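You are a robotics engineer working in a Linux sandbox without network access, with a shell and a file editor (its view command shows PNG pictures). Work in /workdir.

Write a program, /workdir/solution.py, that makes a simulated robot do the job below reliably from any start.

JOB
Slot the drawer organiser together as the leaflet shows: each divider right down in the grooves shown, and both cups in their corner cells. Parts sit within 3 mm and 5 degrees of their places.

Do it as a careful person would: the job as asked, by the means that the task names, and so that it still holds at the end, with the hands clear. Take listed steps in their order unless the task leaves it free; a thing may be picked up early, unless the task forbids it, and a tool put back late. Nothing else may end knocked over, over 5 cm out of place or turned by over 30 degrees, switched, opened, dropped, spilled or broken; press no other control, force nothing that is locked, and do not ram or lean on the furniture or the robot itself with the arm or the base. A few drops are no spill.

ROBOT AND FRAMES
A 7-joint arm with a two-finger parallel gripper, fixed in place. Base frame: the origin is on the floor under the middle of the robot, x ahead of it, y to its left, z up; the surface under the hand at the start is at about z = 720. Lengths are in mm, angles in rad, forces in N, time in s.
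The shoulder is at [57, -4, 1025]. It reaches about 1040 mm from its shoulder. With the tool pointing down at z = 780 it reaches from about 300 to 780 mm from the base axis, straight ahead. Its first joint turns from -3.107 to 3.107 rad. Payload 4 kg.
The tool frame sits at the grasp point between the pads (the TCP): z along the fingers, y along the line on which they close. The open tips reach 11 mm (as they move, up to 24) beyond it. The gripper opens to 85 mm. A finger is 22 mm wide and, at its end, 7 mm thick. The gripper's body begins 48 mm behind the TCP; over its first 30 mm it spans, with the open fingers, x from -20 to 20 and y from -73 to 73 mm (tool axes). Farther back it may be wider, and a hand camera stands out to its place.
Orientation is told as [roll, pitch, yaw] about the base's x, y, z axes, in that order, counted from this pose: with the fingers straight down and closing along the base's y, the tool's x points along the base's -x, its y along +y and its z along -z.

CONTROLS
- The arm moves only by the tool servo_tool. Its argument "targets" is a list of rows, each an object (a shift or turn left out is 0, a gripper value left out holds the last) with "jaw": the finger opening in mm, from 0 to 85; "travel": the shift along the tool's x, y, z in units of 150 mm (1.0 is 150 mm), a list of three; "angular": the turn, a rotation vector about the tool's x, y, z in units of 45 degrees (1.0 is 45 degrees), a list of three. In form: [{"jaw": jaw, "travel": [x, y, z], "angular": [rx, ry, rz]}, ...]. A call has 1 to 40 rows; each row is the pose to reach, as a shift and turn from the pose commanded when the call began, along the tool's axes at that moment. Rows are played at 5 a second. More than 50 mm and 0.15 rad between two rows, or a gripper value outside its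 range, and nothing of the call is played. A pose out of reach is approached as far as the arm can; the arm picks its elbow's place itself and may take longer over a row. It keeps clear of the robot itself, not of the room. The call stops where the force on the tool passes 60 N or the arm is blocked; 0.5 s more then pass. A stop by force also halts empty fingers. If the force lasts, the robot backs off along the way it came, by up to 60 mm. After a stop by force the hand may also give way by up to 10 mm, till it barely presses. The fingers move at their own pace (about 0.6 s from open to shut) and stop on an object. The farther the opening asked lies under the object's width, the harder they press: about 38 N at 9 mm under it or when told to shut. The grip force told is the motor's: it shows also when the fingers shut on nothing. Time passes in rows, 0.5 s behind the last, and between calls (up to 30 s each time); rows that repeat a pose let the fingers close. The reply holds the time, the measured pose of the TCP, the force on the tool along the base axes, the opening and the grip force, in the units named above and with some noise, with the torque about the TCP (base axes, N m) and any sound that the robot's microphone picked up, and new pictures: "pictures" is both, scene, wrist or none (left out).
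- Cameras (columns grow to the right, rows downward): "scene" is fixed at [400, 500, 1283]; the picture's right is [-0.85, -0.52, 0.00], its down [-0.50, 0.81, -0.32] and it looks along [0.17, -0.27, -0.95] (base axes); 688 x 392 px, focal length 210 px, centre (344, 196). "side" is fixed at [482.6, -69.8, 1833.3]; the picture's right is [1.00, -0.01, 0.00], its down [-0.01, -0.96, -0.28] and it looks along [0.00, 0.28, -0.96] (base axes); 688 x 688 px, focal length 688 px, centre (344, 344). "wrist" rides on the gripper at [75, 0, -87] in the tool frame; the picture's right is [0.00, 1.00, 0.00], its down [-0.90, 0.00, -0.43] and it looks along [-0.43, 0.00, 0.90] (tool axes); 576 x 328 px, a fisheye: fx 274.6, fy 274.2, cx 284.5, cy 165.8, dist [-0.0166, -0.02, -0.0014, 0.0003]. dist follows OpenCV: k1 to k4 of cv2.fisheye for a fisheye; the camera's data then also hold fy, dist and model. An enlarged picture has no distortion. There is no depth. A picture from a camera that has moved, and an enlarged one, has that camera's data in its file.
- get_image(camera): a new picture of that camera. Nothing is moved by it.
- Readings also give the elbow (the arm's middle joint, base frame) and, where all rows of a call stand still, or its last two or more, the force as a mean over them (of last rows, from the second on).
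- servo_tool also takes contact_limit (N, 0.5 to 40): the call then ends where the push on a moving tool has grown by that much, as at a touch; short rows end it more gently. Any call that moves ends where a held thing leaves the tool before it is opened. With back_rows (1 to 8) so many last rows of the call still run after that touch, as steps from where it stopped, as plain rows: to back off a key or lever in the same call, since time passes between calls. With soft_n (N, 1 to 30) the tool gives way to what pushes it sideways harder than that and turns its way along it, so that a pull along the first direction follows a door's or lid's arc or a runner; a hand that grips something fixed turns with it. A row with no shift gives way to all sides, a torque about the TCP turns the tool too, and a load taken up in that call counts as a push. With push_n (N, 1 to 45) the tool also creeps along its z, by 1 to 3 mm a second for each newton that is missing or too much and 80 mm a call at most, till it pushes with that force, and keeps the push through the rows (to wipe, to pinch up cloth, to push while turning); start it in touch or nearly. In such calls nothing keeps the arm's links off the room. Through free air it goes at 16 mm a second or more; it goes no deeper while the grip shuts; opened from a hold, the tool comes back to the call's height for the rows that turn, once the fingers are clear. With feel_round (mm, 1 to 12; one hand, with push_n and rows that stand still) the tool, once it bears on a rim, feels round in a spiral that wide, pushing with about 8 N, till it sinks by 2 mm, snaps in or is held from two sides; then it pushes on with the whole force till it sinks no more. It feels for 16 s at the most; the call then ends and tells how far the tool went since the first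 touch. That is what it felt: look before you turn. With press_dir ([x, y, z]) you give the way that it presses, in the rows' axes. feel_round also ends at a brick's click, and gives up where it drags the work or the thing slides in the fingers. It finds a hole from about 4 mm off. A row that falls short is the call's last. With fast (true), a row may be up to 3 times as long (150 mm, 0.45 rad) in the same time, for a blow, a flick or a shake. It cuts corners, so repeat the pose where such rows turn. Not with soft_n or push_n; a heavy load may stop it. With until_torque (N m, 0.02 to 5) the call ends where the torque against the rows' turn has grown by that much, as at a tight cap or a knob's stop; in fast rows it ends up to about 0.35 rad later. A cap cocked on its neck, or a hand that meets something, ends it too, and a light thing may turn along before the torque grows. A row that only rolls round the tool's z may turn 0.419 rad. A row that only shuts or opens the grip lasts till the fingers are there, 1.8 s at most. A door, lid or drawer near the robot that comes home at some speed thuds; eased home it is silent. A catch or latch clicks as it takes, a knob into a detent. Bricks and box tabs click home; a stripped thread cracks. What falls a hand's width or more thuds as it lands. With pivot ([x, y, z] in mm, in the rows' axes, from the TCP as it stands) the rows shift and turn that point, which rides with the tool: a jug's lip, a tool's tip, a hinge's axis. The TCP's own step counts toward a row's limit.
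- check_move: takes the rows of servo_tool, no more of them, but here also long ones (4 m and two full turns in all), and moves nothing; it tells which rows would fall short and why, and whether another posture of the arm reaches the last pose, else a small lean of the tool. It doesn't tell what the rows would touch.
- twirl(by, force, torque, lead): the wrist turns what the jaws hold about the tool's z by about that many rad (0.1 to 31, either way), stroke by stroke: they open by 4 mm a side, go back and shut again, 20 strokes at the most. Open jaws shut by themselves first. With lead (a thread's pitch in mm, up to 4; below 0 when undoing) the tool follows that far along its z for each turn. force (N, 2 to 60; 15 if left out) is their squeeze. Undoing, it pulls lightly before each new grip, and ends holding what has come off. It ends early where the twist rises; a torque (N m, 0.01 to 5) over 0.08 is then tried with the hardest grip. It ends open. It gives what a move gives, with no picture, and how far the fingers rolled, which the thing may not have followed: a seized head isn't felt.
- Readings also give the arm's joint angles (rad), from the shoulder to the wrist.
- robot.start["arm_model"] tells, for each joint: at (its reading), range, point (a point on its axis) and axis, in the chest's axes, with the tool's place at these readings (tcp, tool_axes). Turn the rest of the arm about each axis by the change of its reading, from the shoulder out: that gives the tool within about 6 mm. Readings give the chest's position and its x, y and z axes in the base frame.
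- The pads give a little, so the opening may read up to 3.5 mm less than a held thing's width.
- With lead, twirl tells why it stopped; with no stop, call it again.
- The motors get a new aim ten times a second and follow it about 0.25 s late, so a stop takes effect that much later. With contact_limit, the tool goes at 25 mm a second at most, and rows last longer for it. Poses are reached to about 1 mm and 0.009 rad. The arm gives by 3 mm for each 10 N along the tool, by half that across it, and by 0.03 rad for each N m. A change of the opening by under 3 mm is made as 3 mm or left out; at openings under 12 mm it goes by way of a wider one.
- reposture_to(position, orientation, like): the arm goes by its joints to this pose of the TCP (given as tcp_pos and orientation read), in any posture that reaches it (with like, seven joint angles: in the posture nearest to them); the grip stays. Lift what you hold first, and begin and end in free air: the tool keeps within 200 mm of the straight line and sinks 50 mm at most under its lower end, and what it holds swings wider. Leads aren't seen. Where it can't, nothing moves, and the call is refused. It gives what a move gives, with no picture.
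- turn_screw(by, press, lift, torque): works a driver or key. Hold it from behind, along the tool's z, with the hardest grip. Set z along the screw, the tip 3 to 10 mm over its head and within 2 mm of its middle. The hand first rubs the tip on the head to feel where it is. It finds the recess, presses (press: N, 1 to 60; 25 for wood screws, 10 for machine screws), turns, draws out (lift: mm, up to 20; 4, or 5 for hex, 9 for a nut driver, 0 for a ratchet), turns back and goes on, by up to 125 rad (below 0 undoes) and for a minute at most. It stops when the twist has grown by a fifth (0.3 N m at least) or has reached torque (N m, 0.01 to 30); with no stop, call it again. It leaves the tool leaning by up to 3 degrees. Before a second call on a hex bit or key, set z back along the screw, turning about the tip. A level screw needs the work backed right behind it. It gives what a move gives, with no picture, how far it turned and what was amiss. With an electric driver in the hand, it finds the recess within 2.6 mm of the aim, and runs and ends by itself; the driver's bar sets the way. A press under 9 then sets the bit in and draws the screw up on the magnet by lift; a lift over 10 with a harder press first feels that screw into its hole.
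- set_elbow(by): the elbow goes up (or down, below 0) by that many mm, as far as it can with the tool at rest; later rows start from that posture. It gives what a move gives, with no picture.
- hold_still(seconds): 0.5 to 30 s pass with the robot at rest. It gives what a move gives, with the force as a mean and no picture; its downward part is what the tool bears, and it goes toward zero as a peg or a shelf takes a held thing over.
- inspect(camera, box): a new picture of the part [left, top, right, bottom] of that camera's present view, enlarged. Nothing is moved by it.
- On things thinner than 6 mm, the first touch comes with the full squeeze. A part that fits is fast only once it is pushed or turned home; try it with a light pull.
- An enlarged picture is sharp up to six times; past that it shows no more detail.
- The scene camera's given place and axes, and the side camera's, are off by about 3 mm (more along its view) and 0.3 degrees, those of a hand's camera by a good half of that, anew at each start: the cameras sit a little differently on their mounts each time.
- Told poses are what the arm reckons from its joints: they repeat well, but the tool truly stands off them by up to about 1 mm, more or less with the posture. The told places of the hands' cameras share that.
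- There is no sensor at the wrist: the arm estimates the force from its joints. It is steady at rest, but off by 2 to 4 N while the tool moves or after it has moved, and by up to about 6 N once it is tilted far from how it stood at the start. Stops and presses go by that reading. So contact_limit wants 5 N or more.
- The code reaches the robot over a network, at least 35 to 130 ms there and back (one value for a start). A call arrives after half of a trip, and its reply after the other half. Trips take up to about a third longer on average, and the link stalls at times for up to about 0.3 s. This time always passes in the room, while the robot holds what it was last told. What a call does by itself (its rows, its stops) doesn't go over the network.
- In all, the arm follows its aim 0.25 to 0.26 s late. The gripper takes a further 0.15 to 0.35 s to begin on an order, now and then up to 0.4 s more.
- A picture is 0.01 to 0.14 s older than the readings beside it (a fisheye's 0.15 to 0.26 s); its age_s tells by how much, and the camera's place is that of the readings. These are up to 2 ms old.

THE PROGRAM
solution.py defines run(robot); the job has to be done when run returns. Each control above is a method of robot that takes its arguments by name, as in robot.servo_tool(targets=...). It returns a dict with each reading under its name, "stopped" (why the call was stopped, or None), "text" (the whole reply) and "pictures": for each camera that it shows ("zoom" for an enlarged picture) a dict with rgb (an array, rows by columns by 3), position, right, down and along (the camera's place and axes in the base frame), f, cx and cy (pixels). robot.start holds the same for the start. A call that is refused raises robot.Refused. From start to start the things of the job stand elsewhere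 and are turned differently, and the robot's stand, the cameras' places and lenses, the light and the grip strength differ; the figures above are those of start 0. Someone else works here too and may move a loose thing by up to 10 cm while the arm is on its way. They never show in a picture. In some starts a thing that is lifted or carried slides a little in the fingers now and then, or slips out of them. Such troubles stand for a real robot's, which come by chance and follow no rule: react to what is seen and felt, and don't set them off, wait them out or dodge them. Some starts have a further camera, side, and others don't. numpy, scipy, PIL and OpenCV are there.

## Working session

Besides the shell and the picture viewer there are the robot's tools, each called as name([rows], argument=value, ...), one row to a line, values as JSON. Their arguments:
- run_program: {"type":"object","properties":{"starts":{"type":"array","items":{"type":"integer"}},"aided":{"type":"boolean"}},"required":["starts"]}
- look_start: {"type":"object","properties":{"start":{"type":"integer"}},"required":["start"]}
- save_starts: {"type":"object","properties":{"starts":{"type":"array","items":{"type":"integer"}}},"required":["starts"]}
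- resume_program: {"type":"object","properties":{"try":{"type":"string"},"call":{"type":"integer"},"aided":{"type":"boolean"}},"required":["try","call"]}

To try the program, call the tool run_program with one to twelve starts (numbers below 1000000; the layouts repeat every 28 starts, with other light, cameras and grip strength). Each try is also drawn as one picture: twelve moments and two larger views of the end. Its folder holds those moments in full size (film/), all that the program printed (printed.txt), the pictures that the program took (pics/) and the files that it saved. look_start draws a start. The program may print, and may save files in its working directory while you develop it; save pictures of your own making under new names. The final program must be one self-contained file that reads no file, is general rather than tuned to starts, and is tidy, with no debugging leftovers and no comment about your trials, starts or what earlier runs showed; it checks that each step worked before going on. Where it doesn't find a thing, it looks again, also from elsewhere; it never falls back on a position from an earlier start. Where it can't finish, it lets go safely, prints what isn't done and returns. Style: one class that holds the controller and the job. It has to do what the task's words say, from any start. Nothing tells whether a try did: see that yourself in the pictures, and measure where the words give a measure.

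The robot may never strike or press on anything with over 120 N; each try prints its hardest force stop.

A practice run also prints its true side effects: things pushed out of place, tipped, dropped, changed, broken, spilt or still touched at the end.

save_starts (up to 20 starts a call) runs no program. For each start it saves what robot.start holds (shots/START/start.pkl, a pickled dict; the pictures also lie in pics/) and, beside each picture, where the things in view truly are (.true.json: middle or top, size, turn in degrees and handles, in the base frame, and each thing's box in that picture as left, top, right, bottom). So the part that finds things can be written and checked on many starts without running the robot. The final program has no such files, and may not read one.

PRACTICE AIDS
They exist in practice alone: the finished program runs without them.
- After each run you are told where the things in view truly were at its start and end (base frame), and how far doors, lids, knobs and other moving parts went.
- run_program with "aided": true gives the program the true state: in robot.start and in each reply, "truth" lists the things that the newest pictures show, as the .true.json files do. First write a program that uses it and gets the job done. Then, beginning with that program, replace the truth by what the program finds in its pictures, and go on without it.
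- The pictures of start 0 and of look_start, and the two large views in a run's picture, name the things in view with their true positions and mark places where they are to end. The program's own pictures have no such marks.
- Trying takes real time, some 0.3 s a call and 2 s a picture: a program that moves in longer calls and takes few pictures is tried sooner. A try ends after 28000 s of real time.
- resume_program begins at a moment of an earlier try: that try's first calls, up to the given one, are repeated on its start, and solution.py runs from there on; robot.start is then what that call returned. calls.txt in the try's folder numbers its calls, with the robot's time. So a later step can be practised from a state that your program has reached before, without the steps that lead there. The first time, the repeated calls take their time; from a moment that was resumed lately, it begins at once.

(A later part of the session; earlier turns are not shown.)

```bash
cd /workdir; sed -n 400,900p dev/main.py
```

```text
        return view

    def look(self, box=None):
        """A picture from the hand camera, or that box of it enlarged, with the hand and dark corners masked."""
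        if box:
            view = self.make_view(self.robot.inspect(camera='wrist', box=box)['pictures']['zoom'])
        else:
            view = self.make_view(self.robot.get_image(camera='wrist')['pictures']['wrist'])
        self.mounts.append(self.twist(inv(self.tool) @ view.told))
        turn = Rotation.from_rotvec(np.array(self.mounts)[:, 3:]).mean().as_rotvec()
        view.tool = view.told @ inv(self.pose(*np.mean(self.mounts, axis=0)[:3], *turn))
        view.T = view.told @ self.mount_error
        rows, columns = np.indices(view.usable.shape)
        if not box:
            view.usable[np.hypot(rows - rows.mean(), columns - columns.mean()) > 0.485 * columns.shape[1]] = 0
        hand = np.zeros_like(view.usable)
        for piece in [*self.hand_boxes(self.gap)[:10], ((-20, 20), (-20, 20), (-60, -50 if self.gap > 15 else -10))]:
            self.paint(hand, view, self.carry(view.tool, self.corners(piece)))
        view.usable[cv2.dilate(hand, np.ones((7, 7), np.uint8)) > 0] = 0
        return view

    @staticmethod
    def image_of(lens, points):
        """Pixels of points that are given in the camera's frame."""
        x, y, z = np.moveaxis(points, -1, 0)
        if 'dist' in lens:
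            radius = np.hypot(x, y) + 1e-9
            angle = np.minimum(np.arctan2(radius, z), 1.5)
            scale = angle * np.polyval(np.r_[lens['dist'][::-1], 1], angle * angle) / radius
        else:
            scale = 1 / np.maximum(z, 1)
        return np.stack([lens['cx'] + lens['f'] * scale * x,
                         lens['cy'] + lens.get('fy', lens['f']) * scale * y], axis=-1)

    def project(self, view, points):
        return self.image_of(view.lens, (points - view.T[:3, 3]) @ view.T[:3, :3])

    @staticmethod
    def sample(image, pixels):
        """The image at the nearest pixels; beyond its border, at the border."""
        columns, rows = np.moveaxis(np.rint(pixels).astype(int), -1, 0)
        return image[np.clip(rows, 0, image.shape[0] - 1), np.clip(columns, 0, image.shape[1] - 1)]

    def paint(self, mask, view, points):
        cv2.fillConvexPoly(mask, cv2.convexHull(np.rint(self.project(view, points)).astype(np.int32)), 1)

    def cover(self, view, things, margin):
        """The pixels that these things take up."""
        mask = np.zeros_like(view.usable)
        for thing in things:
            for box in self.models[thing.kind].boxes:
                cuts = np.linspace(*box[0], int((box[0, 1] - box[0, 0]) / 50) + 2)
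                for piece in zip(cuts, cuts[1:]):
                    self.paint(mask, view, self.carry(thing.T, self.corners([piece, box[1], box[2]])))
        return cv2.dilate(mask, np.ones((2 * margin + 1,) * 2, np.uint8)) > 0

    def colour(self, view, kind):
        """How much each pixel looks like the tray's yellow, the cups' white or the dividers' brown, from 0 to 1."""
        red, blue = np.moveaxis(view.tint - self.cast, -1, 0)
        if kind == 'tray':
            lit = (view.usable > 0) & (view.sharp.min(2) > 25)
            low, high = np.percentile((red - blue)[lit], (50, 85))
            return np.clip((red - blue - low) / (high - low + 1e-3), 0, 1) * lit
        if kind == 'cup':
            return cv2.dilate(np.clip((blue - 0.6 * np.abs(red - 0.02) + 0.19) / 0.06, 0, 1), np.ones((3, 3), np.uint8))
        shade = 4.9 - np.log(np.minimum(view.sharp[..., 1], 130) + 4)      # bamboo turns brownish in the shade
        return np.clip((red + 0.25 * blue - 0.14 * shade - 0.085) / 0.06, 0, 1)

    # ------------------------------------------------------------------ fitting

    def unhidden(self, view, points, things):
        """Indices of the points that the view shows past these things."""
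        chosen = np.flatnonzero(self.sample(view.usable, self.project(view, points)))
        for other in filter(None, things):
            start = self.carry(inv(other.T), points[chosen])
            ray = self.carry(inv(other.T), view.T[None, :3, 3]) - start
            ray = ray / norm(ray, axis=1, keepdims=True) + 1e-9
            boxes = self.models[other.kind].boxes + np.array([0.2, -0.2])
            ends = (boxes - start[:, None, :, None]) / ray[:, None, :, None]
            chosen = chosen[~(ends.max(3).min(2) > np.maximum(ends.min(3).max(2), 0)).any(1)]
        return chosen

    def in_sight(self, view, thing):
        """Indices of the thing's edge points that the view shows."""
        points = self.carry(thing.T, self.models[thing.kind].edges.point)
        return self.unhidden(view, points, self.things(thing) + [thing])

    def match(self, view, thing, chosen, reach):
        """Seeks each edge point's edge in the picture, up to reach pixels across it.

        Gives the offsets, their weights, and their slopes for twists of the thing and of the camera."""
        edges = self.models[thing.kind].edges
        to_camera = inv(view.T) @ thing.T
        points = self.carry(to_camera, edges.point[chosen])
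        pixels = self.image_of(view.lens, points)
        zoom = view.lens['f'] / 275
        slopes = np.stack([self.image_of(view.lens, points + 0.01 * axis) - pixels for axis in np.eye(3)], axis=2)
        slopes /= 0.01 * zoom
        along = np.einsum('nij,nj->ni', slopes, edges.way[chosen] @ to_camera[:3, :3].T)
        length = norm(along, axis=1)
        along /= length[:, None] + 1e-9
        across = along[:, ::-1] * [-1, 1]
        steps = np.arange(-reach - 1, reach + 1.01, 0.25)

        def scan(image, shifts):
            grids = [pixels[:, None] + zoom * (shift * along[:, None] + steps[:, None] * across[:, None])
                     for shift in shifts]
            return np.mean([cv2.remap(image, grid.astype(np.float32), None, cv2.INTER_CUBIC) for grid in grids], axis=0)

        profile = scan(view.sharp, (-0.8, 0.8))
        if zoom > 2:                         # rounded edges are shaded; the hue changes right at the outline
            profile = np.dstack([profile, 300 * scan(view.tint, (-2, -1, 0, 1, 2))[..., 0]])
        push = np.einsum('ni,nij->nj', across, slopes)
        own = push @ to_camera[:3, :3]
        change = profile[:, 4:] - profile[:, :-4]
        rise = norm(change, axis=2)
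        if thing.kind in ('tray', 'cup') and thing.T[2, 2] > 0.9:       # a rim is brighter than what lies beside it
            normal = (edges.n1 + edges.n2)[chosen]
            outwards = (own * normal)[:, :2].sum(1) * (normal[:, 2] > 0)
            rise[change.sum(2) * outwards[:, None] > 0] = 0
        before, rise, after, steps = rise[:, :-2], rise[:, 1:-1], rise[:, 2:], steps[3:-3]
        merit = np.where((rise > before) & (rise >= after), rise, 0) * np.exp(-(steps / reach) ** 2)
        best = np.arange(len(chosen)), merit.argmax(1)
        offset = steps[best[1]] + (before - after)[best] / (8 * (before + after - 2 * rise)[best] - 1e-6)
        weight = np.clip((rise[best] - 4) / 16, 0, 1) * (merit[best] > 0) * np.clip(length * 2.5, 0, 1)
        return (np.clip(offset, -reach - 1, reach + 1), weight,
                np.c_[own, np.cross(edges.point[chosen], own)], -np.c_[push, np.cross(points, push)])

    def fit(self, views, free, anchors=(), view_sigma=None, mount_sigma=None, reaches=(4, 2.5, 1.5, 1.5)):
        """Moves the free things (thing, sigmas) till their edges lie on those in the views.

        With view_sigma each camera pose gives too, and with mount_sigma the camera's place on the hand.
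        Each thing gets a quality: the share of its edges in sight that were met."""
        things = [thing for thing, _ in free] + list(anchors)
        movers = things[:len(free)] + list(views)
        sigmas = [sigma for _, sigma in free] + [view_sigma] * len(views) + [mount_sigma]
        stiffness = np.concatenate([np.full(6, 1e14) if s is None else np.array(s, float) ** -2 for s in sigmas])
        starts = [mover.T for mover in movers]
        state = np.zeros(len(stiffness))
        sight = [(v, t, self.in_sight(view, thing)) for v, view in enumerate(views) for t, thing in enumerate(things)]
        sight = [entry for entry in sight if len(entry[2])]
        for thing in things:
            thing.quality, thing.seen = 0.0, 0
        if not sight:
            return
        for reach in reaches:
            rows = []
            for v, t, chosen in sight:
                offset, weight, by_thing, by_camera = self.match(views[v], things[t], chosen, reach)
                slopes = np.zeros((len(chosen), len(sigmas), 6))
                slopes[:, len(free) + v] = slopes[:, -1] = by_camera
                if t < len(free):
                    slopes[:, t] = by_thing
                rows.append((offset, weight, slopes.reshape(len(chosen), -1), np.full(len(chosen), t)))
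            offset, weight, slopes, owner = (np.concatenate(column) for column in zip(*rows))
            trust = weight = weight * (1.5 / reach) ** 2
            for _ in range(5):
                weighted = slopes.T * trust
                step = np.linalg.solve(weighted @ slopes + np.diag(stiffness), weighted @ offset - stiffness * state)
                miss = offset - slopes @ step
                trust = weight / (1 + (miss / (0.3 * reach)) ** 2)
            state += step
            changes = self.poses(state.reshape(-1, 6))
            for i, mover in enumerate(movers):
                mover.T = starts[i] @ (changes[i] if i < len(free) else changes[-1] @ changes[i])
        self.mount_error = self.mount_error @ changes[-1]
        for t, thing in enumerate(things):
            mine = owner == t
            thing.seen = int(mine.sum())
            met = ((np.abs(miss) < 0.7) & (weight > 0.1))[mine]
            shown = [index for _, i, chosen in sight if i == t for index in chosen]
            lengthwise = self.models[thing.kind].edges.way[shown, 0] != 0
            thing.quality = (met.sum() + 4 * met[~lengthwise].sum()) / max(len(met) + 4 * (~lengthwise).sum(), 1)

    def likeness(self, kind, candidates, layers):
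        """How well each candidate pose's outline lies on edges, and its body on the right colour."""
        model = self.models[kind]
        outline = model.outline
        edge = edges_seen = body = body_seen = 0
        for view, field, colour in layers:
            to_camera = inv(view.T) @ candidates
            points = self.carry(to_camera, outline.point)
            pixels = self.image_of(view.lens, points)
            ahead = self.image_of(view.lens, self.carry(to_camera, outline.point + outline.way))
            x, y = np.moveaxis(ahead - pixels, -1, 0)
            ray = inv(to_camera)[:, None, :3, 3] - outline.point
            facing = ((ray * outline.n1).sum(2) > 0) | ((ray * outline.n2).sum(2) > 0)
            shown = facing * self.sample(view.usable, pixels)
            found = self.sample(field, pixels)
            agreement = ((y * y - x * x) * found[..., 0] - 2 * x * y * found[..., 1]) / (x * x + y * y + 0.01)
            edge += (shown * agreement).sum(1)
            edges_seen += shown.sum(1)
            pixels = self.image_of(view.lens, self.carry(to_camera, model.core))
            shown = self.sample(view.usable, pixels)
            body += (shown * self.sample(colour, pixels)).sum(1)
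            body_seen += shown.sum(1)
        return edge / (edges_seen + 0.15 * len(outline.point)) + 0.5 * body / (body_seen + 3)

    def climb(self, kind, seeds, views, spread, colours, keep):
        """Random hill climbing from the best seeds, coarse to fine.  Gives poses, best first."""
        for blur, scale, count in ((3, 1, keep), (2, 0.6, keep // 2), (1.2, 0.3, keep // 4), (0.6, 0.12, keep // 8)):
            layers = [(view, cv2.GaussianBlur(view.field, (0, 0), blur) * (1 + 0.4 * blur), colour)
                      for view, colour in zip(views, colours)]
            batches = np.split(seeds, range(2000, len(seeds), 2000))
            scores = np.concatenate([self.likeness(kind, batch, layers) for batch in batches])
            order = np.argsort(-scores)[:max(count, 1)]
            seeds, scores = seeds[order], scores[order]
            tries = max(24, 300 // len(seeds))
            for _ in range(4):
                twists = self.random.normal(size=(len(seeds) * tries, 6)) * spread * scale
                twists *= self.random.uniform(size=twists.shape) < 0.6
                twists[::tries] = 0
                trials = np.repeat(seeds, tries, axis=0) @ self.poses(twists)
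                scores = self.likeness(kind, trials, layers).reshape(-1, tries)
                seeds = trials[scores.argmax(1) + tries * np.arange(len(seeds))]
                scores = scores.max(1)
        return seeds[np.argsort(-scores)]

    # ------------------------------------------------------------------ finding the tray

    def spot_tray(self, views):
        """The likeliest pose of the tray anywhere before the robot, its y pointing away from the robot."""
        low, high = (150, -700, self.RIM, 0, 0, 0), (850, 700, self.RIM, 0, 0, np.pi)
        seeds = self.poses(self.random.uniform(low, high, (25000, 6)))
        colours = [self.colour(view, 'tray') for view in views]
        T = self.climb('tray', seeds, views, np.array([14, 14, 3, 0, 0, 0.07]), colours, keep=160)[0]
        return T if T[:2, 1] @ T[:2, 3] > 0 else T @ self.pose(rz=np.pi)

    def over(self, x, y, height, turn):
        """The tool pointing down over a place in the tray's frame; at turn 0 the camera is on its -x side."""
        return self.tray.T @ self.pose(x, y, height, rz=turn) @ self.DOWN

    def viewpoint(self, x, y, height, turn):
        """The same, swung about that place towards the robot till it is in reach."""
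        T, place = self.over(x, y, height, turn), self.pose(*self.over(x, y, 0, 0)[:3, 3])
        place = place @ self.pose(rz=self.bearing(place))
        swing = place @ self.pose(ry=-0.03) @ inv(place)
        for _ in range(30):
            if self.stretch(T) < self.ARM_LENGTH - 20:
                break
            T = swing @ T
        return T

    def find_tray(self):
        likely = self.bearing(self.spot_tray([self.make_view(self.robot.start['pictures']['scene']), self.look()]))
        self.unwind(likely)
        for bearing in (likely, 0.5, 0, 1, -0.5, -1):
            high = self.pose(rz=bearing) @ self.pose(560, 0, 1080, rz=np.pi) @ self.DOWN
            self.move(high @ self.pose(ry=0.25), jaw=85)
            view = self.look()
            self.tray = Record(kind='tray', T=self.spot_tray([view]))
            self.fit([view], [(self.tray, (9, 9, 9, 1e-5, 1e-5, 0.05))])
            if self.tray.quality > 0.4:
                return
        raise RuntimeError('the tray was not found')

    def survey(self):
        """Views from several sides fix the tray and the camera's place on the hand, and show the parts."""
        views = []
        for x, y, height, turn in ((0, 50, 250, -QUARTER), (230, 60, 160, -QUARTER), (130, 0, 160, np.pi),
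                                   (-130, 0, 160, np.pi), (-230, 60, 160, -QUARTER)):
            self.move(self.viewpoint(x, y, height, turn), jaw=85)
            views.append(self.look())
        self.calibrate(views)
        self.board = Record(kind='board', T=self.tray.T @ self.pose(z=self.BOARD_TOP))
        self.balance(views)
        self.find_parts(views)

    def calibrate(self, views):
        """Fits the tray and the camera's mount; the uneven grooves tell which way round the tray is."""
        guess, fits = self.pose(z=self.RIM - self.tray.T[2, 3]) @ self.tray.T, []
        for turn in (0, np.pi):
            for shift in ((0, 0), (3, 0), (-3, 0), (0, 3), (0, -3)):
                self.tray.T, self.mount_error = guess @ self.pose(*shift, rz=turn), np.eye(4)
                for view in views:
                    view.T = view.told
                self.fit(views, [(self.tray, (9, 9, 0.3, 1e-5, 1e-5, 0.05))], view_sigma=self.VIEW_SIGMA,
                         mount_sigma=(2, 2, 2, 0.004, 0.004, 0.004), reaches=(6, 4, 2.5, 1.5, 1.5))
                fits.append((self.tray.quality, self.tray.T, self.mount_error, [view.T for view in views]))
        self.tray.quality, self.tray.T, self.mount_error, cameras = max(fits, key=lambda fit: fit[0])
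        for view, T in zip(views, cameras):
            view.T = T
        if self.tray.quality < 0.5:
            raise RuntimeError('the tray does not look as expected')

    def balance(self, views):
        """Reads the camera's colour cast off the bare board."""
        bare = self.carry(self.tray.T, np.array([(side * x, y, self.BOARD_TOP) for side in (-1, 1)
                                                 for x in range(260, 380, 10) for y in (-125, -115, -5, 5, 115)]))
        tints = []
        for view in views:
            pixels = self.project(view, bare)
            tints += list(self.sample(view.tint, pixels)[self.sample(view.usable, pixels) > 0])
        self.cast = np.median(tints, axis=0) - self.BOARD_TINT

    # ------------------------------------------------------------------ finding the parts

    def colour_share(self, part, views):
        shares = []
        for view in views:
            pixels = self.project(view, self.carry(part.T, self.models[part.kind].core))
            shares += list(self.sample(self.colour(view, part.kind), pixels)[self.sample(view.usable, pixels) > 0])
        return sum(shares) / (len(shares) + 1)

    def refine(self, part, views, sigma, shifts=(0,)):
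        """Fits the part from some places along its length, a long one both ways round.  True if it is there."""
        start, fits = part.T, []
        for shift in shifts:
            for turn in (0, np.pi)[:1 + (part.kind == 'long')]:
                part.T = start @ self.pose(shift, rz=turn)
                self.fit(views, [(part, sigma)])
                fits.append((part.quality, part.T))
            if max(quality for quality, _ in fits) > 0.8:
                break
        part.quality, part.T = max(fits, key=lambda fit: fit[0])
        enough = 0.55 if part.kind == 'cup' and part is not self.held else 0.47
        colour = min(0.5, 2.2 - 2 * part.quality)            # very clear edges make up for a pale colour
        if part.quality > enough and part.seen > 20 and self.colour_share(part, views) > colour:
            return True
        part.T = start
        return False

    def guesses(self, kind, views, colours, middle, fallen):
        """Random poses of a part, on or near some level top, where the views show its colour round that place."""
        count, levels = (30000, self.LEVELS) if fallen else (6000, self.LEVELS[:2])
        twists, tilts = np.zeros((2, 10 * count, 6))
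        twists[:, :2] = middle + self.random.uniform(-100, 100, (len(twists), 2))
        twists[:, 5] = self.random.uniform(-np.pi, np.pi, len(twists))
        spread = (0.5, min(25 / self.SIZE[kind][0], 0.5)) if fallen else (0.15 * (kind == 'cup'),) * 2
        tilts[:, 3:5] = self.random.normal(size=(len(tilts), 2)) * spread
        tilts[:, 3:5] *= self.random.uniform(size=(len(tilts), 2)) < 0.6
        lies = np.array([turn for _, turn, _ in self.lies(kind)[:None if fallen else 1]])
        middles = self.poses(twists) @ self.poses(tilts) @ self.random.choice(lies, len(twists))
        middles[:, 2, 3] = self.random.choice(levels, len(twists)) + np.abs(middles[:, 2, :3]) @ self.SIZE[kind] / 2
        middles = self.tray.T @ middles
        votes = seen = 0
        for view, colour in zip(views, colours):
            pixels = self.project(view, self.carry(middles, np.outer((-0.25, 0, 0.25), (self.SIZE[kind][0], 0, 0))))
            shown = self.sample(view.usable, pixels).astype(int)
            filled = cv2.dilate(colour, np.ones((31, 31) if kind == 'cup' else (5, 5), np.uint8))
            votes, seen = votes + (shown * self.sample(filled, pixels)).sum(1), seen + shown.sum(1)
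        return self.centred(kind, middles[votes > 0.6 * seen][:count])

    def candidates(self, kind, views, colours, middle, fallen):
        """Likely poses of a part within 100 mm of that place in the tray's frame."""
        seeds = self.guesses(kind, views, colours, middle, fallen)
        swing = min(8 / self.SIZE[kind][0], 0.15)
        spread = np.array((6, 5, 5, 0.12, swing, swing) if fallen or kind == 'cup' else (8, 4, 2, 0, 0, swing))
        return self.climb(kind, seeds, views, spread, colours, keep=240 if fallen else 64) if len(seeds) > 100 else []

    def best_fit(self, kind, poses, views, fallen):
        """The part that fits the views best, starting from these poses and either way up, or None."""
        sigma = (3, 3, 3, 0.1, 0.1, 0.1) if fallen or kind == 'cup' else (5, 3, 2, 0.01, 0.01, 0.05)
        flips = [turn for rank, turn, _ in self.lies(kind) if rank == 0 or fallen and (rank == 2 or kind == 'cup')]
        found, tried = [], []
        for T in poses:
            middle = self.middle(Record(kind=kind, T=T))
            if any(norm(middle[:3, 3] - other) < 3 for other in tried):
                continue
            tried.append(middle[:3, 3])
            options = [Record(kind=kind, T=self.centred(kind, middle @ flip), step=None, fallen=fallen)
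                       for flip in flips]
            if kind == 'cup':
                for part in options:
                    self.fit(views, [(part, sigma)])
                    part.signs = np.array([0.02, 0, 0, 0.01, 0, 0])     # in doubt, one of the two square ends is open
                options = [max(options, key=lambda part: part.quality)]
                self.find_opening(options[0], views)
            for part in options:
                there = self.refine(part, views, sigma, (0, -4, 4))
                if there and self.place_of(part)[1] < 200 and not self.overlaps(part):
                    self.settle(part, views)
                    part.quality *= min(part.seen / len(self.models[kind].edges.point), 1) if fallen else 1
                    part.quality *= 1 if self.at_rest(part) else 0.72
                    if fallen or part.quality > 0.47:
                        found.append(part)
        return max(found, key=lambda part: part.quality, default=None)

    def settle(self, part, views):
        """Lays a part that is nearly flat on a level top down on it, unless the views speak against that."""
        middle = inv(self.tray.T) @ self.middle(part)
        upright = np.abs(middle[2, :3]) == np.abs(middle[2, :3]).max()
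        normal = middle[:3, :3] @ (upright * np.sign(middle[2, :3]))
        sink = min(np.array(self.LEVELS) + upright @ self.SIZE[part.kind] / 2 - middle[2, 3], key=abs)
        if normal[2] > 0.985 and abs(sink) < 4:
            middle[:3, :3] = self.pose(0, 0, 0, *np.cross(normal, (0, 0, 1)))[:3, :3] @ middle[:3, :3]
            flat = Record(kind=part.kind, T=self.centred(part.kind, self.raised(self.tray.T @ middle, sink)))
            self.fit(views, [(flat, np.r_[3 - 2.9 * upright, 0.001 + 0.05 * upright])])
            if flat.quality > part.quality - 0.06:
                part.T, part.quality = flat.T, max(flat.quality, part.quality)

    def openness(self, cup, views):
        """Evidence that the cup is open where its pose says: an opening is darker than the rim round it."""
        rim, evidence = self.models['cup'].core, 0
        for view in views:
            ray, shades = self.carry(inv(cup.T), view.T[None, :3, 3])[0], []
            for ring in (rim, np.concatenate([share * rim for share in (0.3, 0.55, 0.75)])):
                points = self.carry(cup.T, ring)
                pixels = self.project(view, points[self.unhidden(view, points, self.things(cup))])
                if ray[2] > 0.2 * norm(ray) and len(pixels) > 0.4 * len(ring):
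                    shades.append(np.median(np.log(self.sample(view.sharp, pixels) + 4).mean(1)))
            if len(shades) == 2:
                evidence += ray[2] / norm(ray) * np.clip(shades[0] - shades[1] - 0.16, -0.15, 0.3)
        return evidence

    def find_opening(self, cup, views):
        """Adds what the views show of the cup's six faces to the signs so far; the likeliest becomes its top."""
        middle, flips = self.middle(cup), np.array([flip for _, flip, _ in self.lies('cup')])
        for face, flip in enumerate(flips):
            cup.T = self.centred('cup', middle @ flip)
            cup.signs[face] += self.openness(cup, views)
        best = flips[cup.signs.argmax()]
        cup.T = self.centred('cup', middle @ best)
        cup.signs = cup.signs[((best @ flips)[:, :3, 2] @ flips[:, :3, 2].T).argmax(1)]

    def without_known(self, view):
        """A copy of the view in which the edges of the things known so far are masked."""
        known = np.zeros_like(view.usable)
        for thing in [self.tray] + self.parts:
            points = self.models[thing.kind].edges.point[self.in_sight(view, thing)]
            columns, rows = np.rint(self.project(view, self.carry(thing.T, points))).astype(int).T
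            known[rows, columns] = 1
        known = cv2.dilate(known, np.ones((3, 3), np.uint8))
        field = view.field * (1 - cv2.dilate(known, np.ones((3, 3), np.uint8)))[..., None]
        return Record(**{**vars(view), 'field': field, 'usable': view.usable * (1 - known)})

    def seek(self, kind, views, near, fallen=False, tiles=18, hint=None):
        """The likeliest part of that kind that is not known yet, sought outwards from a place in the tray's frame."""
        colours = [self.colour(view, kind) * np.where(self.cover(view, self.parts, 2), 0.7 * fallen, 1)
                   for view in views]
        views = [self.without_known(view) for view in views]
        middles = sorted(product(range(-450, 451, 180), (-170, 0, 170)), key=lambda tile: norm(np.subtract(tile, near)))
        found = list(filter(None, [hint and self.best_fit(kind, [hint.T], views, fallen)]))
        for middle in [near] + middles[:tiles]:
            poses = self.candidates(kind, views, colours, middle, fallen)
            found += filter(None, [self.best_fit(kind, poses, views, fallen)])
            if found and (found[-1].quality > 0.75 or not fallen):
                break
        return max(found, key=lambda part: part.quality, default=None)

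    def find_parts(self, views):
        empty = []
        for kind, x, y, turn in self.HOLDERS:
            T = self.tray.T @ self.pose(x, y, self.BOARD_TOP + self.SIZE[kind][2], rz=turn)
            part = Record(kind=kind, T=T, step=None, fallen=False)
            if self.refine(part, views, (3, 2, 0.5, 0.005, 0.005, 0.02)):
                self.parts.append(part)
            else:
                empty.append((kind, (x, y)))
        for kind, near in empty + [('cup', (-370, 60)), ('cup', (370, 60))]:
            self.parts += filter(None, [self.seek(kind, views, near)])

    def follow_tray(self, view):
        """Seeks the tray round its old place; if it has been shifted, its parts have gone along."""
        seeds = self.tray.T @ self.poses(self.random.uniform(-1, 1, (8000, 6)) * [110, 110, 0, 0, 0, 0.4])
        T = self.climb('tray', seeds, [view], np.array([8, 8, 0, 0, 0, 0.04]), [self.colour(view, 'tray')], keep=80)[0]
        before, self.tray.T = self.tray.T, T
        self.fit([view], [(self.tray, (5, 5, 0.01, 1e-5, 1e-5, 0.03))])
        if self.tray.quality < 0.6:
            self.tray.T = before
        for part in self.parts:
            if part.step:
                part.T = self.tray.T @ inv(before) @ part.T

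    def observe(self):
        """A new view, brought onto the tray where it shows enough of it."""
        view = self.look()
        expected = view.T
        if self.held:
            self.held.T = view.tool @ self.hold
        self.fit([view], [], [self.tray], view_sigma=(0.5, 0.5, 0.5, 0.001, 0.001, 0.001))
        if self.tray.quality < 0.45 or self.tray.seen < 120:
            view.T = expected
            if self.tray.seen > 300:
                self.follow_tray(view)
        self.drift = view.T @ inv(expected)
        self.aim = self.tool = view.tool
        return view

    def look_round(self, place, height):
        """Views from three sides of a place in the tray's frame."""
        views = []
        for turn, aside in ((0, -60), (-QUARTER, 0), (np.pi, -60)):
            x, y = np.clip(np.add(place, (0, aside)), (-430, -200), (380, 110))
            self.travel(self.viewpoint(x, y, height, turn), jaw=85)
            views.append(self.observe())
        return views

    def search(self, step):
        """Looks again for the step's part, first where one went missing, then all over the kit."""
        kind = step[0]
        places = [self.missed] * (self.missed is not None) + [(x, y) for x in (0, -280, 280) for y in (70, -90)]
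        self.missed = None
        for place in places:
            views = self.look_round(place, 190)
            part = self.seek(kind, views, place, fallen=True, tiles=6)
            if part:
                views += self.look_round(self.place_of(part), 150)
                part = self.seek(kind, views, self.place_of(part), fallen=True, tiles=0, hint=part)
            if part and part.quality > 0.55:
                self.parts.append(part)
```

```bash
cd /workdir; sed -n 900,1200p dev/main.py
```

```text
                self.parts.append(part)
                self.just_found = part
                if norm(part.T[:3, 3] - self.seat(step)[:3, 3]) < 5:
                    self.at_home(part, step, views)
                return
        if not self.loose(kind):
            raise RuntimeError(f'no {kind} was found')

    def place_of(self, part):
        return (inv(self.tray.T) @ self.middle(part))[:2, 3]

    def loose(self, kind):
        return [part for part in self.parts if part.kind == kind and not part.step]

    def forget(self, part):
        self.missed = self.place_of(part)
        self.parts = [other for other in self.parts if other is not part]

    # ------------------------------------------------------------------ planning

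    def seat(self, step):
        """The pose of a step's part when it is home, shifted as its loose neighbours stand."""
        def planned(kind, x, y, turn):
            return self.tray.T @ self.pose(x, y, self.FLOOR + self.SIZE[kind][2], rz=turn)

        T, shifts = planned(*step), []
        block = np.array([self.block(step[0])])
        for thing in [self.tray] + [part for part in self.parts if part.step]:
            points = self.models[thing.kind].edges.point
            ideal = self.carry(planned(*thing.step) if thing is not self.tray else thing.T, points)
            touching = self.inside(block, self.carry(inv(T), ideal), 2.5)
            if touching.any():
                shifts.append((self.carry(thing.T, points) - ideal)[touching].mean(0))
        return self.pose(*np.clip(np.mean(shifts, axis=0)[:2], -0.6, 0.6)) @ T

    def turns(self, kind):
        """The turns about the vertical that leave a part as it was."""
        return {'long': (0,), 'cup': (0, QUARTER, np.pi, -QUARTER)}.get(kind, (0, np.pi))

    def clearance(self, T, gap, but):
        """How near the hand comes to the bench, the board, the tray or any other part."""
        boxes = self.hand_boxes(gap)
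        corners = self.carry(T, self.corners(boxes))
        room = corners[:, 2].min() - self.RIM - self.BENCH
        for thing in self.things(but):
            if room > 0:
                model = self.models[thing.kind]
                points = self.carry(inv(T) @ thing.T, model.edges.point)
                room = min(room, self.distance(boxes, points[norm(points, axis=1) < 220]),
                           self.distance(model.boxes, self.carry(inv(thing.T), corners)))
        return room

    def effort(self, T):
        """How awkward the pose is for the arm, counting the way up from it and the unseen room behind the board."""
        stretch = max(self.stretch(T), self.stretch(self.raised(T, 50)))
        bearing, wrist = self.bearing(T), self.wrist_angle(T)
        lean = complex(*T[:2, 2]) * np.exp(-1j * bearing)       # outwards and sideways
        if stretch > self.ARM_LENGTH or abs(wrist) + max(abs(lean.imag) - 0.3, 0) > 2.75 or T[2, 2] > -0.25:
            return np.inf
        x, y, _ = self.carry(inv(self.tray.T) @ T, np.array([[0, 0, -120]]))[0]
        return (0.2 * wrist ** 2 + (max(stretch - 690, 400 - stretch, 0) / 30) ** 2 + 8 * max(lean.real - 0.4, 0)
                + 6 * (1 + T[2, 2]) + max(x - 430, y - 135, 0) / 8
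                + 15 * sum(self.alike(T, other, 120, 0.35) for other in self.balked))

    def entering(self, kind, hold, seat, depth, along=0.0, across=0.0, rise=0.0):
        """The tool's pose that puts a part's camera end so deep under the rim, its other end higher by rise."""
        length, _, height = self.SIZE[kind]
        if kind == 'cup' and abs(hold[0, 0]) < 0.5:
            hold, seat = hold @ self.pose(rz=QUARTER), seat @ self.pose(rz=QUARTER)
        end = np.sign(hold[0, 0])
        corner = self.pose(end * length / 2, 0, -height)
        return (seat @ self.pose(end * along, across, -self.FLOOR - depth) @ corner
                @ self.pose(ry=end * np.arcsin(rise / length)) @ inv(corner) @ inv(hold))

    def placing(self, step, hold):
        """The effort of putting a part that is held so into its seat, and the seat, turned to suit the arm."""
        kind, seat, choices = step[0], self.seat(step), []
        for turn in self.turns(kind):
            T = seat @ self.pose(rz=turn)
            slanted = self.entering(kind, hold, T, 10, rise=self.ENTRY[kind][0])
            choices.append((max(self.effort(T @ inv(hold)), self.effort(slanted)), T))
        return min(choices, key=lambda choice: choice[0])

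    def can_seat(self, step):
        """True if the part is held in a way that lets the arm bring it to its seat, and leaves the hand room there.

        A cup's opening must have been seen."""
        if self.held.kind != 'cup':
            return self.grasp.turns_left == 0
        effort, seat = self.placing(step, self.hold)
        room = self.clearance(seat @ inv(self.hold), self.gap, self.held)
        return effort < np.inf and room > 1 and self.held.signs[0] > 0.06

    def top_grasps(self, part, skewed):
        """Grips on a part from its top.  Each tells how often the part has still to be set down and taken anew."""
        kind, width = part.kind, self.SIZE[part.kind][1]
        shifts = {'long': (0, -25, 25, -50, 50), 'cross': (12, 0), 'short': (0, -10, 10), 'cup': (0,)}[kind]
        leans = np.radians(np.arange(-72, 73, 4) if kind == 'cup' else np.arange(-28, 29, 4))
        skews = [(0, 0)]
        if skewed and kind == 'cup':
            skews = product((0, -0.15, 0.15), (0, -0.17, 0.17, -0.34, 0.34))
        elif skewed:
            skews = product((-0.08, 0.08, -0.15, 0.15), (0,))
        turns = self.turns('cup') if kind == 'cup' else (0, np.pi)
        for (roll, yaw), turn, shift, lean in product(skews, turns, shifts, leans):
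            steep = kind == 'cup' and abs(lean) > 0.22
            for depth in ((21, 18, 15, 11) if kind != 'cup' else (30,) if steep else (11,)):
                T = (self.pose(z=11 * abs(np.sin(lean)) - depth, rz=turn + yaw) @ self.DOWN @ self.pose(shift, ry=lean)
                     @ self.pose(rx=roll) @ self.pose(z=-self.tip_length(width)))
                cost = 6 * (abs(lean) + abs(roll)) + 3 * abs(yaw) + abs(shift - shifts[0]) / 25
                cost += 3 * steep if kind == 'cup' else (21 - depth) / 2.5
                yield Record(T=T, cost=cost + self.effort(part.T @ T), turns_left=int(steep), middle=np.zeros(3),
                             width=width, opening=width + (30 if kind == 'cup' else 13), room=4)

    def rescue_grasps(self, part):
        """Grips on a fallen part, closing along any of its axes.  They cost less if it can then be stood up."""
        kind, block = part.kind, np.array([self.block(part.kind)])
        centre = block[0].mean(1)
        dip = 7 if kind == 'cross' else -0.8     # stood on the long dividers, it has the fingertips between them
        for axis, side, lean in product(range(3), (-1, 1), np.radians(np.arange(0, 360, 5))):
            across, near = np.eye(3)[axis], np.eye(3)[axis - 1]
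            T = np.eye(4)
            T[:3, :3] = np.c_[np.cross(side * across, near), side * across, near] @ self.pose(ry=lean)[:3, :3]
            if (part.T @ T)[2, 2] > -0.5:
                continue
            middle, width, play = self.SPAN[kind] if axis == 0 else (centre[axis], self.SIZE[kind][axis], 8)
            tip, hand = self.tip_length(width), self.corners(self.hand_boxes(width))
            pad = self.carry(T, np.array(list(product(range(-10, 11, 2), [0], tip - np.arange(1, 30, 2)))))
            leading = self.carry(T, np.array([[-11 * np.sign((part.T @ T)[2, 0]), 0, tip]]))[0]
            grid = [np.linspace(max(low + 1, -50), min(high - 1, 50), 9) for low, high in block[0]]
            grid[axis] = [middle]
            for point in np.array(list(product(*grid))):
                T = T.copy()
                T[:3, 3] = point - leading
                patch = (pad + T[:3, 3])[self.inside(block, pad + T[:3, 3])]
                if len(patch) < 4:
                    continue
                ranks = [rank for rank, turn, height in self.lies(kind) if turn[2, :3] @ T[:3, 2] < -0.55
                         and ((self.carry(T, hand) - centre) @ turn[2, :3]).min() > -height - dip]
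                if ranks:
                    cost = 6 + 10 * min(ranks) + 25 / len(patch) + norm(np.cross(patch.mean(0) - centre, across)) / 12
                    yield Record(T=T, cost=cost + self.effort(part.T @ T), turns_left=1 + min(ranks),
                                 middle=middle * across, width=width, opening=width + play, room=2.5)

    def plan_grasp(self, part, step):
        """The grip that best suits the arm and the room, with the tool's pose in the part's frame, or None."""
        if part.kind == 'short' and part.T[2, 2] < 0:
            part.T = self.centred('short', self.middle(part) @ self.pose(rx=np.pi))
        best, placing = Record(cost=np.inf), 0
        for grasps in (self.top_grasps(part, False), self.top_grasps(part, True), self.rescue_grasps(part)):
            for grasp in sorted(grasps, key=lambda grasp: grasp.cost):
                if grasp.cost >= best.cost:
                    break
                room = self.clearance(part.T @ grasp.T, grasp.width, part)
                if room > 0.5:
                    room = min(room, self.clearance(part.T @ grasp.T, grasp.opening, None))
                if room > 0.5:
                    grasp.placing = placing if grasp.turns_left else self.placing(step, inv(grasp.T))[0]
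                    grasp.cost += max(grasp.room - room, 0) ** 2 / 2 + grasp.placing
                    best = min(best, grasp, key=lambda grasp: grasp.cost)
            placing = best.placing if best.cost < np.inf else 0         # a part that is set down has still to be placed
            if best.cost - placing < 12:
                break
        return best if best.cost < np.inf else None

    def stable(self, part, T):
        """True if the part would stand firmly at T, with some room round it."""
        if len(self.contacts(part, self.raised(T, 10), 8)):
            return False
        breadth = min(size for size, up in zip(self.SIZE[part.kind], T[2]) if abs(up) < 0.5)
        core = 0.2 * self.corners(np.outer(self.SIZE[part.kind], (-1, 1)))
        return self.footing(part, T, 1, self.carry(self.middle(Record(kind=part.kind, T=T)), core)) > 0.22 * breadth

    def plan_rest(self, step):
        """A pose to lay the held part down in, as near upright as the hold allows, from which a better grip is had."""
        part, choices, fallback = self.held, [], []
        for rank, turn, height in self.lies(part.kind):
            for x, y, yaw in self.random.uniform(-1, 1, (4000, 3)) * (380, 132, np.pi):
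                on_tray = abs(x) < 180 and abs(y) < 100
                T = self.centred(part.kind, self.pose(x, y, height + (0 if on_tray else self.BOARD_TOP), rz=yaw) @ turn)
                if (self.carry(T, self.corners(self.block(part.kind)))[:, :2] < (420, 150)).all():
                    T = self.tray.T @ T
                    cost = self.effort(T @ inv(self.hold)) + self.stretch(self.pose(*T[:3, 3]) @ self.DOWN) / 100
                    choices += [(20 * rank + 3 * on_tray + cost, rank, T)] * bool(cost < np.inf)
        for _, rank, T in sorted(choices, key=lambda choice: choice[0]):
            tool = T @ inv(self.hold)
            if (self.clearance(tool, self.grasp.width, part) > 0.5
                    and self.clearance(tool, self.grasp.opening, part) > 1.5 and self.stable(part, T)):
                part.T = T
                grasp = self.plan_grasp(part, step)
                if grasp and grasp.turns_left <= rank:
                    return T
                fallback.append((grasp.cost if grasp else np.inf, T))
                if len(fallback) > 15:
                    break
        if not fallback:
            raise RuntimeError(f'there is no place to set the {part.kind} down')
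        return min(fallback, key=lambda choice: choice[0])[1]

    # ------------------------------------------------------------------ handling

    def holding(self):
        """True while the fingers stand apart by the held part's thickness; else the part counts as lost."""
        if self.held and not -4 < self.gap - self.grasp.width < (14 if self.held.kind == 'cup' else 2.5):
            self.held.T = self.tool @ self.hold
            self.forget(self.held)
            self.held = None
        return self.held is not None

    def shut_on(self, part, T):
        """Grips the part that stands at T, which as a rule turns it flat against the pads.  True if it is held."""
        width = self.grasp.width
        self.grip(max(width - 10, 0))
        self.held, self.hold = part, inv(self.drift @ self.tool) @ T
        if self.gap < width + 2.5:
            normal = self.hold[:3, np.abs(self.hold[1, :3]).argmax()]
            turn = np.cross(normal * np.sign(normal[1]), [0, 1, 0])
            self.hold = self.pose(0, 0, 0, *(turn / np.sinc(np.arcsin(norm(turn)) / np.pi))) @ self.hold
        self.hold[1, 3] = -self.hold[1, :3] @ self.grasp.middle
        if not self.holding():
            self.grip(self.grasp.opening)
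        return self.holding()

    def lift(self):
        self.move(self.raised(self.tool, 18), step=6)

    def hover(self, part, grasp):
        """The pose from which the fingers come down along the faces that they are to grip."""
        normal = part.T[:3, np.abs(grasp.T[:3, 1]).argmax()]
        up = np.array([0, 0, 1]) - normal[2] * normal
        return self.told(self.pose(*up / norm(up) * (50 if part.kind == 'cup' else 42)) @ part.T @ grasp.T)

    def on_tray(self, part):
        return self.inside(np.array([[(-180, 180), (-104, 104), (-40, 99)]]),
                           self.carry(inv(self.tray.T) @ part.T, self.models[part.kind].edges.point)).any()

    @staticmethod
    def on_its_head(part):
        return part.kind in ('long', 'cross') and part.T[2, 2] < -0.97

    def pick(self, step):
        """Takes a part for the step: one that has fallen, else the handiest.  Makes room where none can be had."""
        loose, seat = self.loose(step[0]), self.seat(step)
        loose = [part for part in loose if part.fallen or self.on_tray(part)] or loose
        plans = [(part, self.plan_grasp(part, step)) for part in loose]
        plans = [(part, grasp) for part, grasp in plans if grasp and grasp.turns_left < 4 - self.on_its_head(part)]
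        if plans:
            self.take(step, *min(plans, key=lambda plan: (
                plan[1].turns_left, norm(plan[0].T[:3, 3] - seat[:3, 3]) + 1000 * plan[1].T[2, 2])))
        elif self.drag(loose[0], step) or self.take_out_neighbour(loose[0]):
            self.forget(loose[0])
        else:
            raise RuntimeError(f'there is no way to grip a {step[0]}')

    def take(self, step, part, grasp):
        """Grips and lifts the part, after a close look at it."""
        kind, just_found, self.just_found = part.kind, self.just_found, None
        upright = np.abs(part.T[2, :3]) ** 2
        sigma = (3, 3, 2, 0.05, 0.05, 0.1) if kind == 'cup' else np.r_[2 - 1.7 * upright, 0.003 + 0.027 * upright]
        for _ in range(3):
            goal = self.hover(part, grasp)
            if not self.travel(goal, jaw=grasp.opening):
                return
            view = self.observe()
            if not self.refine(part, [view], sigma, (0, -4, 4)) and part is not just_found:
                return self.forget(part)
            if kind == 'cup':
                self.find_opening(part, [view])
            grasp = self.plan_grasp(part, step)
            if not grasp:
                return
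            if self.alike(goal, self.hover(part, grasp), 12, 0.2):
                break
        self.grasp, top = grasp, self.hover(part, grasp)
        if self.travel(top, jaw=grasp.opening) and self.feel(self.told(part.T @ grasp.T), 10):
            self.shut_on(part, part.T)
            self.first_hold = self.hold
            self.lift()
        else:
            self.move(top, step=15)

    def touching(self, point, turn):
        """The pose that puts the shut fingertips down on the point, leaning as far as the arm's reach needs it."""
        x, y, z = self.carry(inv(self.tray.T), point[None])[0]
        T = self.viewpoint(x, y, z + self.tip_length(0), turn)
        T[:3, 3] = point - self.tip_length(0) * T[:3, 2]
        return T

    def draws(self, part, step):
        """Shifts, with their costs, that bring a part to where it can be gripped, or tip it over off its head."""
        start, found = part.T, []
        if self.on_its_head(part):
            return [(shift @ start[:3, 3] / 3000, shift) for shift in (30 * start[:3, 1], -30 * start[:3, 1])
                    if not len(self.contacts(part, self.pose(*0.3 * shift + [0, 0, 8]) @ start, -1))]
        for length, angle in product((12, 25, 40, 60), np.arange(8) * np.pi / 4):
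            shift = (self.tray.T @ self.pose(rz=angle))[:3, 0] * length
            on_the_way = (self.pose(*shift * share + [0, 0, 1.5]) @ start for share in (0.3, 0.6, 1.1))
            if not any(len(self.contacts(part, T, -1)) for T in on_the_way):
                part.T = self.pose(*shift) @ start
                grasp = self.plan_grasp(part, step)
                found += [(grasp.cost + abs(length - 25) / 25, shift)] if grasp else []
```

```bash
cd /workdir; sed -n 1200,1490p dev/main.py
```

```text
                found += [(grasp.cost + abs(length - 25) / 25, shift)] if grasp else []
        part.T = start
        return found

    def drag(self, part, step):
        """Draws a part along under the shut fingertips.  False if that would not help."""
        middle, choices = self.middle(part), []
        top = middle[:3, 3] + [0, 0, (np.divide(self.SIZE[part.kind], 2 * np.abs(middle[2, :3]) + 1e-9)).min()]
        for (cost, shift), turn in product(self.draws(part, step), np.arange(4) * QUARTER):
            T = self.touching(top, turn)
            if min(self.clearance(T, 0, part), self.clearance(self.pose(*shift) @ T, 0, part)) > 2:
                choices.append((cost + self.effort(T), T, shift))
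        cost, T, shift = min(choices, key=lambda choice: choice[0], default=(np.inf, None, None))
        if cost == np.inf:
            return False
        if self.travel(self.told(self.raised(T, 15)), jaw=0) and not self.feel(self.told(self.raised(T, -8)), 8):
            self.play(self.line(self.aim, self.pose(*shift) @ self.aim, 4), push_n=10)
            part.T = self.pose(*shift) @ part.T
            self.lift()
        return True

    def take_out_neighbour(self, part):
        """Lifts out the nearest placed part that nothing locks in, and sets it down.  False if there is none."""
        def remoteness(other):
            return self.distance(self.models[other.kind].boxes, (inv(other.T) @ self.middle(part))[None, :3, 3])

        for other in sorted(self.parts, key=remoteness):
            grasp = self.on_tray(part) and other.step and other.kind != 'long' and self.plan_grasp(other, other.step)
            if grasp:
                step = other.step
                self.take(step, other, grasp)
                if self.holding():
                    other.step = None
                    self.set_down(step)
                return True
        return False

    def top_end(self, view, part):
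        """How far the part's top, going out from the fingers, ends from where it should: at its first sharp step."""
        end, shifts = np.sign(self.hold[0, 0]), np.arange(-17, 15, 0.1)
        strip = np.meshgrid(end * (self.SIZE[part.kind][0] / 2 + shifts), np.linspace(-1.5, 1.5, 31), 0)
        pixels = self.project(view, self.carry(part.T, np.concatenate(strip, axis=-1))).astype(np.float32)
        strip = cv2.remap(view.sharp, pixels, None, cv2.INTER_LINEAR, borderMode=cv2.BORDER_REPLICATE)
        profile = np.log(strip.mean(0) + 25)
        profile = np.c_[profile, (profile[:, ::2] - profile[:, 1:2]) * (4, 2)]      # hue counts more than brightness
        step = norm(gaussian_filter1d(profile, 1.5, 0, order=1) - gaussian_filter1d(profile, 6, 0, order=1), axis=1)
        first = np.argmax(np.r_[step[:-1] > 0.021, True])
        return end * shifts[first + step[first:first + 10].argmax()]

    def fit_held(self, view):
        """Fits the held divider's top in an enlarged picture, and gives its shift along its length.

        The top tells height and pitch poorly, so these stay: a change in them shows as a shift or a poor fit."""
        part, close = self.held, self.look([179, 0, 389, 210])
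        close.T = view.T
        part.T = start = self.drift @ view.tool @ self.hold
        fits = []
        for shift in range(-14, 15, 2) if part.kind == 'long' else [self.top_end(close, part)]:
            part.T = start @ self.pose(shift)
            self.fit([close], [(part, (1, 0.7, 1e-3, 1e-5, 1e-5, 0.003))], reaches=(3, 2, 1.5, 1.5))
            fits.append((part.quality, part.T))
        part.quality, part.T = max(fits, key=lambda fit: fit[0])
        return (inv(start) @ part.T)[0, 3]

    def sight_held(self):
        """Measures how the part sits in the fingers and how the loose dividers stand.  False if it has slid."""
        view, part = self.observe(), self.held
        tool = self.drift @ view.tool
        part.T = tool @ self.hold
        self.fit([view], [(other, (0.2, 0.2, 0.02, 1e-4, 1e-4, 0.001)) for other in self.parts if other.step])
        if part.kind == 'cup':
            steady = self.refine(part, [view], (3, 3, 3, 0.05, 0.05, 0.04), (0, -4, 4))
        else:
            steady = abs(self.fit_held(view)) < 1.7 and part.quality > 0.52
        if steady:
            self.hold = inv(tool) @ part.T
        return steady

    def regrip(self, step):
        """Stands the divider on the tray's rim, lets it settle between loose fingers and grips it as at first."""
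        kind, x, y, _ = step
        part, self.hold = self.held, self.first_hold
        wall = (0, np.sign(y) * 100) if kind == 'long' else (np.sign(x) * 176, 0)
        place = self.placing(step, self.hold)[1]
        place[:3, 3] = (self.tray.T @ self.pose(*wall, 40))[:3, 3]
        if not (self.travel(self.told(self.raised(place, 45) @ inv(self.hold))) and self.holding()):
            return
        self.observe()
        self.move(self.told(self.raised(place, 40) @ inv(self.hold)), step=10)
        if self.feel(self.told(self.raised(place, -12) @ inv(self.hold)), 8) or not self.holding():
            return
        for _ in range(3):
            self.grip(self.SIZE[kind][1] + 4)
            self.move(self.told(place @ inv(self.first_hold)), step=6)
            if not self.shut_on(part, place):
                break
            shift = self.fit_held(self.observe())
            self.hold, place = self.hold @ self.pose(shift), place @ self.pose(shift)
            if abs(shift) < 2.5:
                break
        self.lift()

    def slanted(self, *place):
        return self.told(self.entering(self.held.kind, self.hold, *place))

    def heights(self, part, seat):
        """How far the part's lower corners stand above their places."""
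        corners = self.corners(self.block(part.kind))
        return (self.carry(part.T, corners) - self.carry(seat, corners))[corners[:, 2] < 0, 2]

    def insert(self, step, wary):
        """Lowers one end into its groove, then the other, pushes the part home and lets go.

        False if it caught or, being wary, if it seems to have slid in the fingers."""
        rise, sway = self.ENTRY[step[0]]
        depth = -28
        for _ in range(5):
            goal = self.slanted(self.placing(step, self.hold)[1], depth, -1, 0, rise)
            if not (self.travel(goal) and self.holding() and (self.sight_held() or not wary)):
                return False
            seat = self.placing(step, self.hold)[1]
            if depth == -5 and self.alike(self.tool, self.slanted(seat, depth, -1, 0, rise), 2, 0.03):
                break
            depth = -5
        else:
            return False
        course = np.concatenate([np.linspace((-3, -1, rise), (5, -1, rise), 18),      # depth, along, rise
                                 np.linspace((5, -0.5, rise), (5, 1.3, 8), 6),
                                 np.linspace((5, 1.3, 7.5), (5, 1.3, 0), 18)])
        path = [self.slanted(seat, depth, along, across, rise) for (depth, along, rise), across
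                in zip(course, sway * np.resize([0, 1, 1, 0, -1, -1], len(course)))]
        path += [self.slanted(seat, depth, 0.3) for depth in (6, 8, 10)]
        if self.play(path, contact_limit=25) and self.tool[2, 3] < path[-1][2, 3] + 5 and self.push_home(seat):
            self.held.T = self.drift @ self.tool @ self.hold
            self.let_go(self.gap + 11)
            return True
        if self.holding():
            self.move(self.raised(self.tool, self.RIM + 10 - self.lowest(self.tool)), step=6)
        return False

    def push_home(self, seat):
        """Pushes the held part down to the floor, rocking it a little where it catches on the way."""
        for _ in range(3):
            self.feel(self.slanted(seat, -self.FLOOR + 4), 12)
            if not self.holding():
                return False
            left = self.heights(Record(kind=self.held.kind, T=self.drift @ self.tool @ self.hold), seat).mean()
            if left < 4.5:
                return True
            depth = -self.FLOOR - left + 1
            self.play([self.slanted(seat, depth, along, across) for along, across in
                       ((1.2, 0), (-1.2, 0), (0, 1.2), (0, -1.2), (0, 0)) for _ in range(2)], contact_limit=25)
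        return False

    def let_go(self, jaw, back=0):
        """Opens the fingers, draws them back along themselves and lifts them clear."""
        self.held = None
        self.grip(jaw)
        clear = self.tool @ self.pose(z=-back)
        self.move(clear, self.raised(clear, max(self.RIM + 25 - self.lowest(clear), 30)), step=12)

    def set_down(self, step):
        """Lays the held part on a free spot, to take it anew."""
        part, T = self.held, self.plan_rest(step)
        if not (self.travel(self.told(self.raised(T, 30) @ inv(self.hold))) and self.holding()):
            return
        if part.kind == 'cup':
            self.sight_held()
        else:
            self.observe()
        self.move(self.told(self.raised(T, 16) @ inv(self.hold)), step=10)
        self.feel(self.told(self.raised(T, -4) @ inv(self.hold)), 8)
        if self.holding():
            part.T = T
            self.let_go(self.grasp.opening, 14)

    def at_home(self, part, step, views):
        """True if the views show the part right down in its seat; it then counts as placed."""
        before, seat = part.T, self.seat(step)
        part.T = seat
        self.fit(views, [(part, (0.7, 0.5, 2, 0.005, 0.02, 0.005))])
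        if part.quality > 0.5 and self.colour_share(part, views) > 0.6 and np.abs(self.heights(part, seat)).max() < 3:
            part.step = step
            return True
        part.T = before
        return False

    def check(self, part, step):
        """Looks whether a part that was let go is home, if need be from several sides."""
        _, x, y, _ = step
        views = []
        for dx, dy in ((-45 * (part.kind != 'long'), 0), (45, 0), (-90, 30)):
            self.travel(self.viewpoint(x + dx, y / 2 + dy, 100, -QUARTER), jaw=85)
            views.append(self.observe())
            if self.at_home(part, step, views[-1:]) or self.at_home(part, step, views):
                return
        if not self.refine(part, views, (2, 2, 6, 0.03, 0.1, 0.02)):
            self.forget(part)

    def press(self, step):
        """Presses the shut fingertips on the step's part near both ends.  Gives by how much it stands too high."""
        kind, heights = step[0], []
        for end in (-1, 1):
            reach = {'long': 140, 'cross': 66, 'short': 12, 'cup': 24.5}[kind]
            point = (self.seat(step) @ self.pose(end * reach))[:3, 3]
            T = min((self.touching(point, turn) for turn in np.arange(4) * QUARTER), key=self.effort)
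            self.travel(self.told(self.raised(T, 30)), jaw=0)
            self.feel(self.told(self.raised(T, -10)), 20)
            heights.append((self.drift @ self.tool)[2, 3] - T[2, 3] - 11 * abs(T[2, 0]))
            self.lift()
        return np.array(heights)

    # ------------------------------------------------------------------ the job

    def undone(self):
        return [step for step in self.PLAN if all(part.step != step for part in self.parts)]

    def carry_out(self, step):
        failures = 0
        for _ in range(30):
            part = self.held
            if not self.holding():
                if self.missed is None and self.loose(step[0]):
                    self.pick(step)
                else:
                    self.search(step)
            elif part.kind != step[0] or not self.can_seat(step):
                self.set_down(step)
            elif self.insert(step, wary=failures % 3 < 2):
                self.check(part, step)
            elif self.holding():
                failures += 1
                if part.kind != 'cup':
                    self.regrip(step)
                elif failures % 3 != 1:
                    self.set_down(step)
            if step not in self.undone():
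                return
        raise RuntimeError(f'a {step[0]} would not go into its place')

    def review(self):
        """Looks over the placed parts, presses on any that does not look home, and gives up those that are not."""
        views = []
        for x in (-110, 0, 130):
            self.travel(self.viewpoint(x, 0, 130, -QUARTER), jaw=85)
            views.append(self.observe())
        for part in [part for part in self.parts if part.step]:
            if not self.at_home(part, part.step, views) and not -6 < self.press(part.step).max() < 3:
                step, part.step = part.step, None
                if part.kind == 'long':
                    raise RuntimeError('a long divider is no longer right down')
                self.check(part, step)

    def withdraw(self):
        """Puts down what is still held and lifts the hand clear."""
        if self.holding():
            try:
                self.set_down(next(step for step in self.PLAN if step[0] == self.held.kind))
            except RuntimeError:
                self.feel(self.raised(self.tool, self.RIM + self.BENCH - self.lowest(self.tool)), 8)
        if self.holding():
            self.let_go(self.grasp.opening)
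        self.move(self.raised(self.tool, max(self.RIM + 130 - self.lowest(self.tool), 0)))

    def work(self):
        try:
            self.find_tray()
            self.survey()
            for _ in range(2 * len(self.PLAN)):
                self.carry_out(self.undone()[0])
                if not self.undone():
                    self.review()
                if not self.undone():
                    break
        except (RuntimeError, self.robot.Refused) as trouble:
            print(f'Stopped: {trouble}.')
        self.withdraw()
        for kind, x, y, _ in self.undone():
            print(f'Not done: the {kind} part at {x:.0f}, {y:.0f} mm in the tray.')


def run(robot):
    Organiser(robot).work()
```

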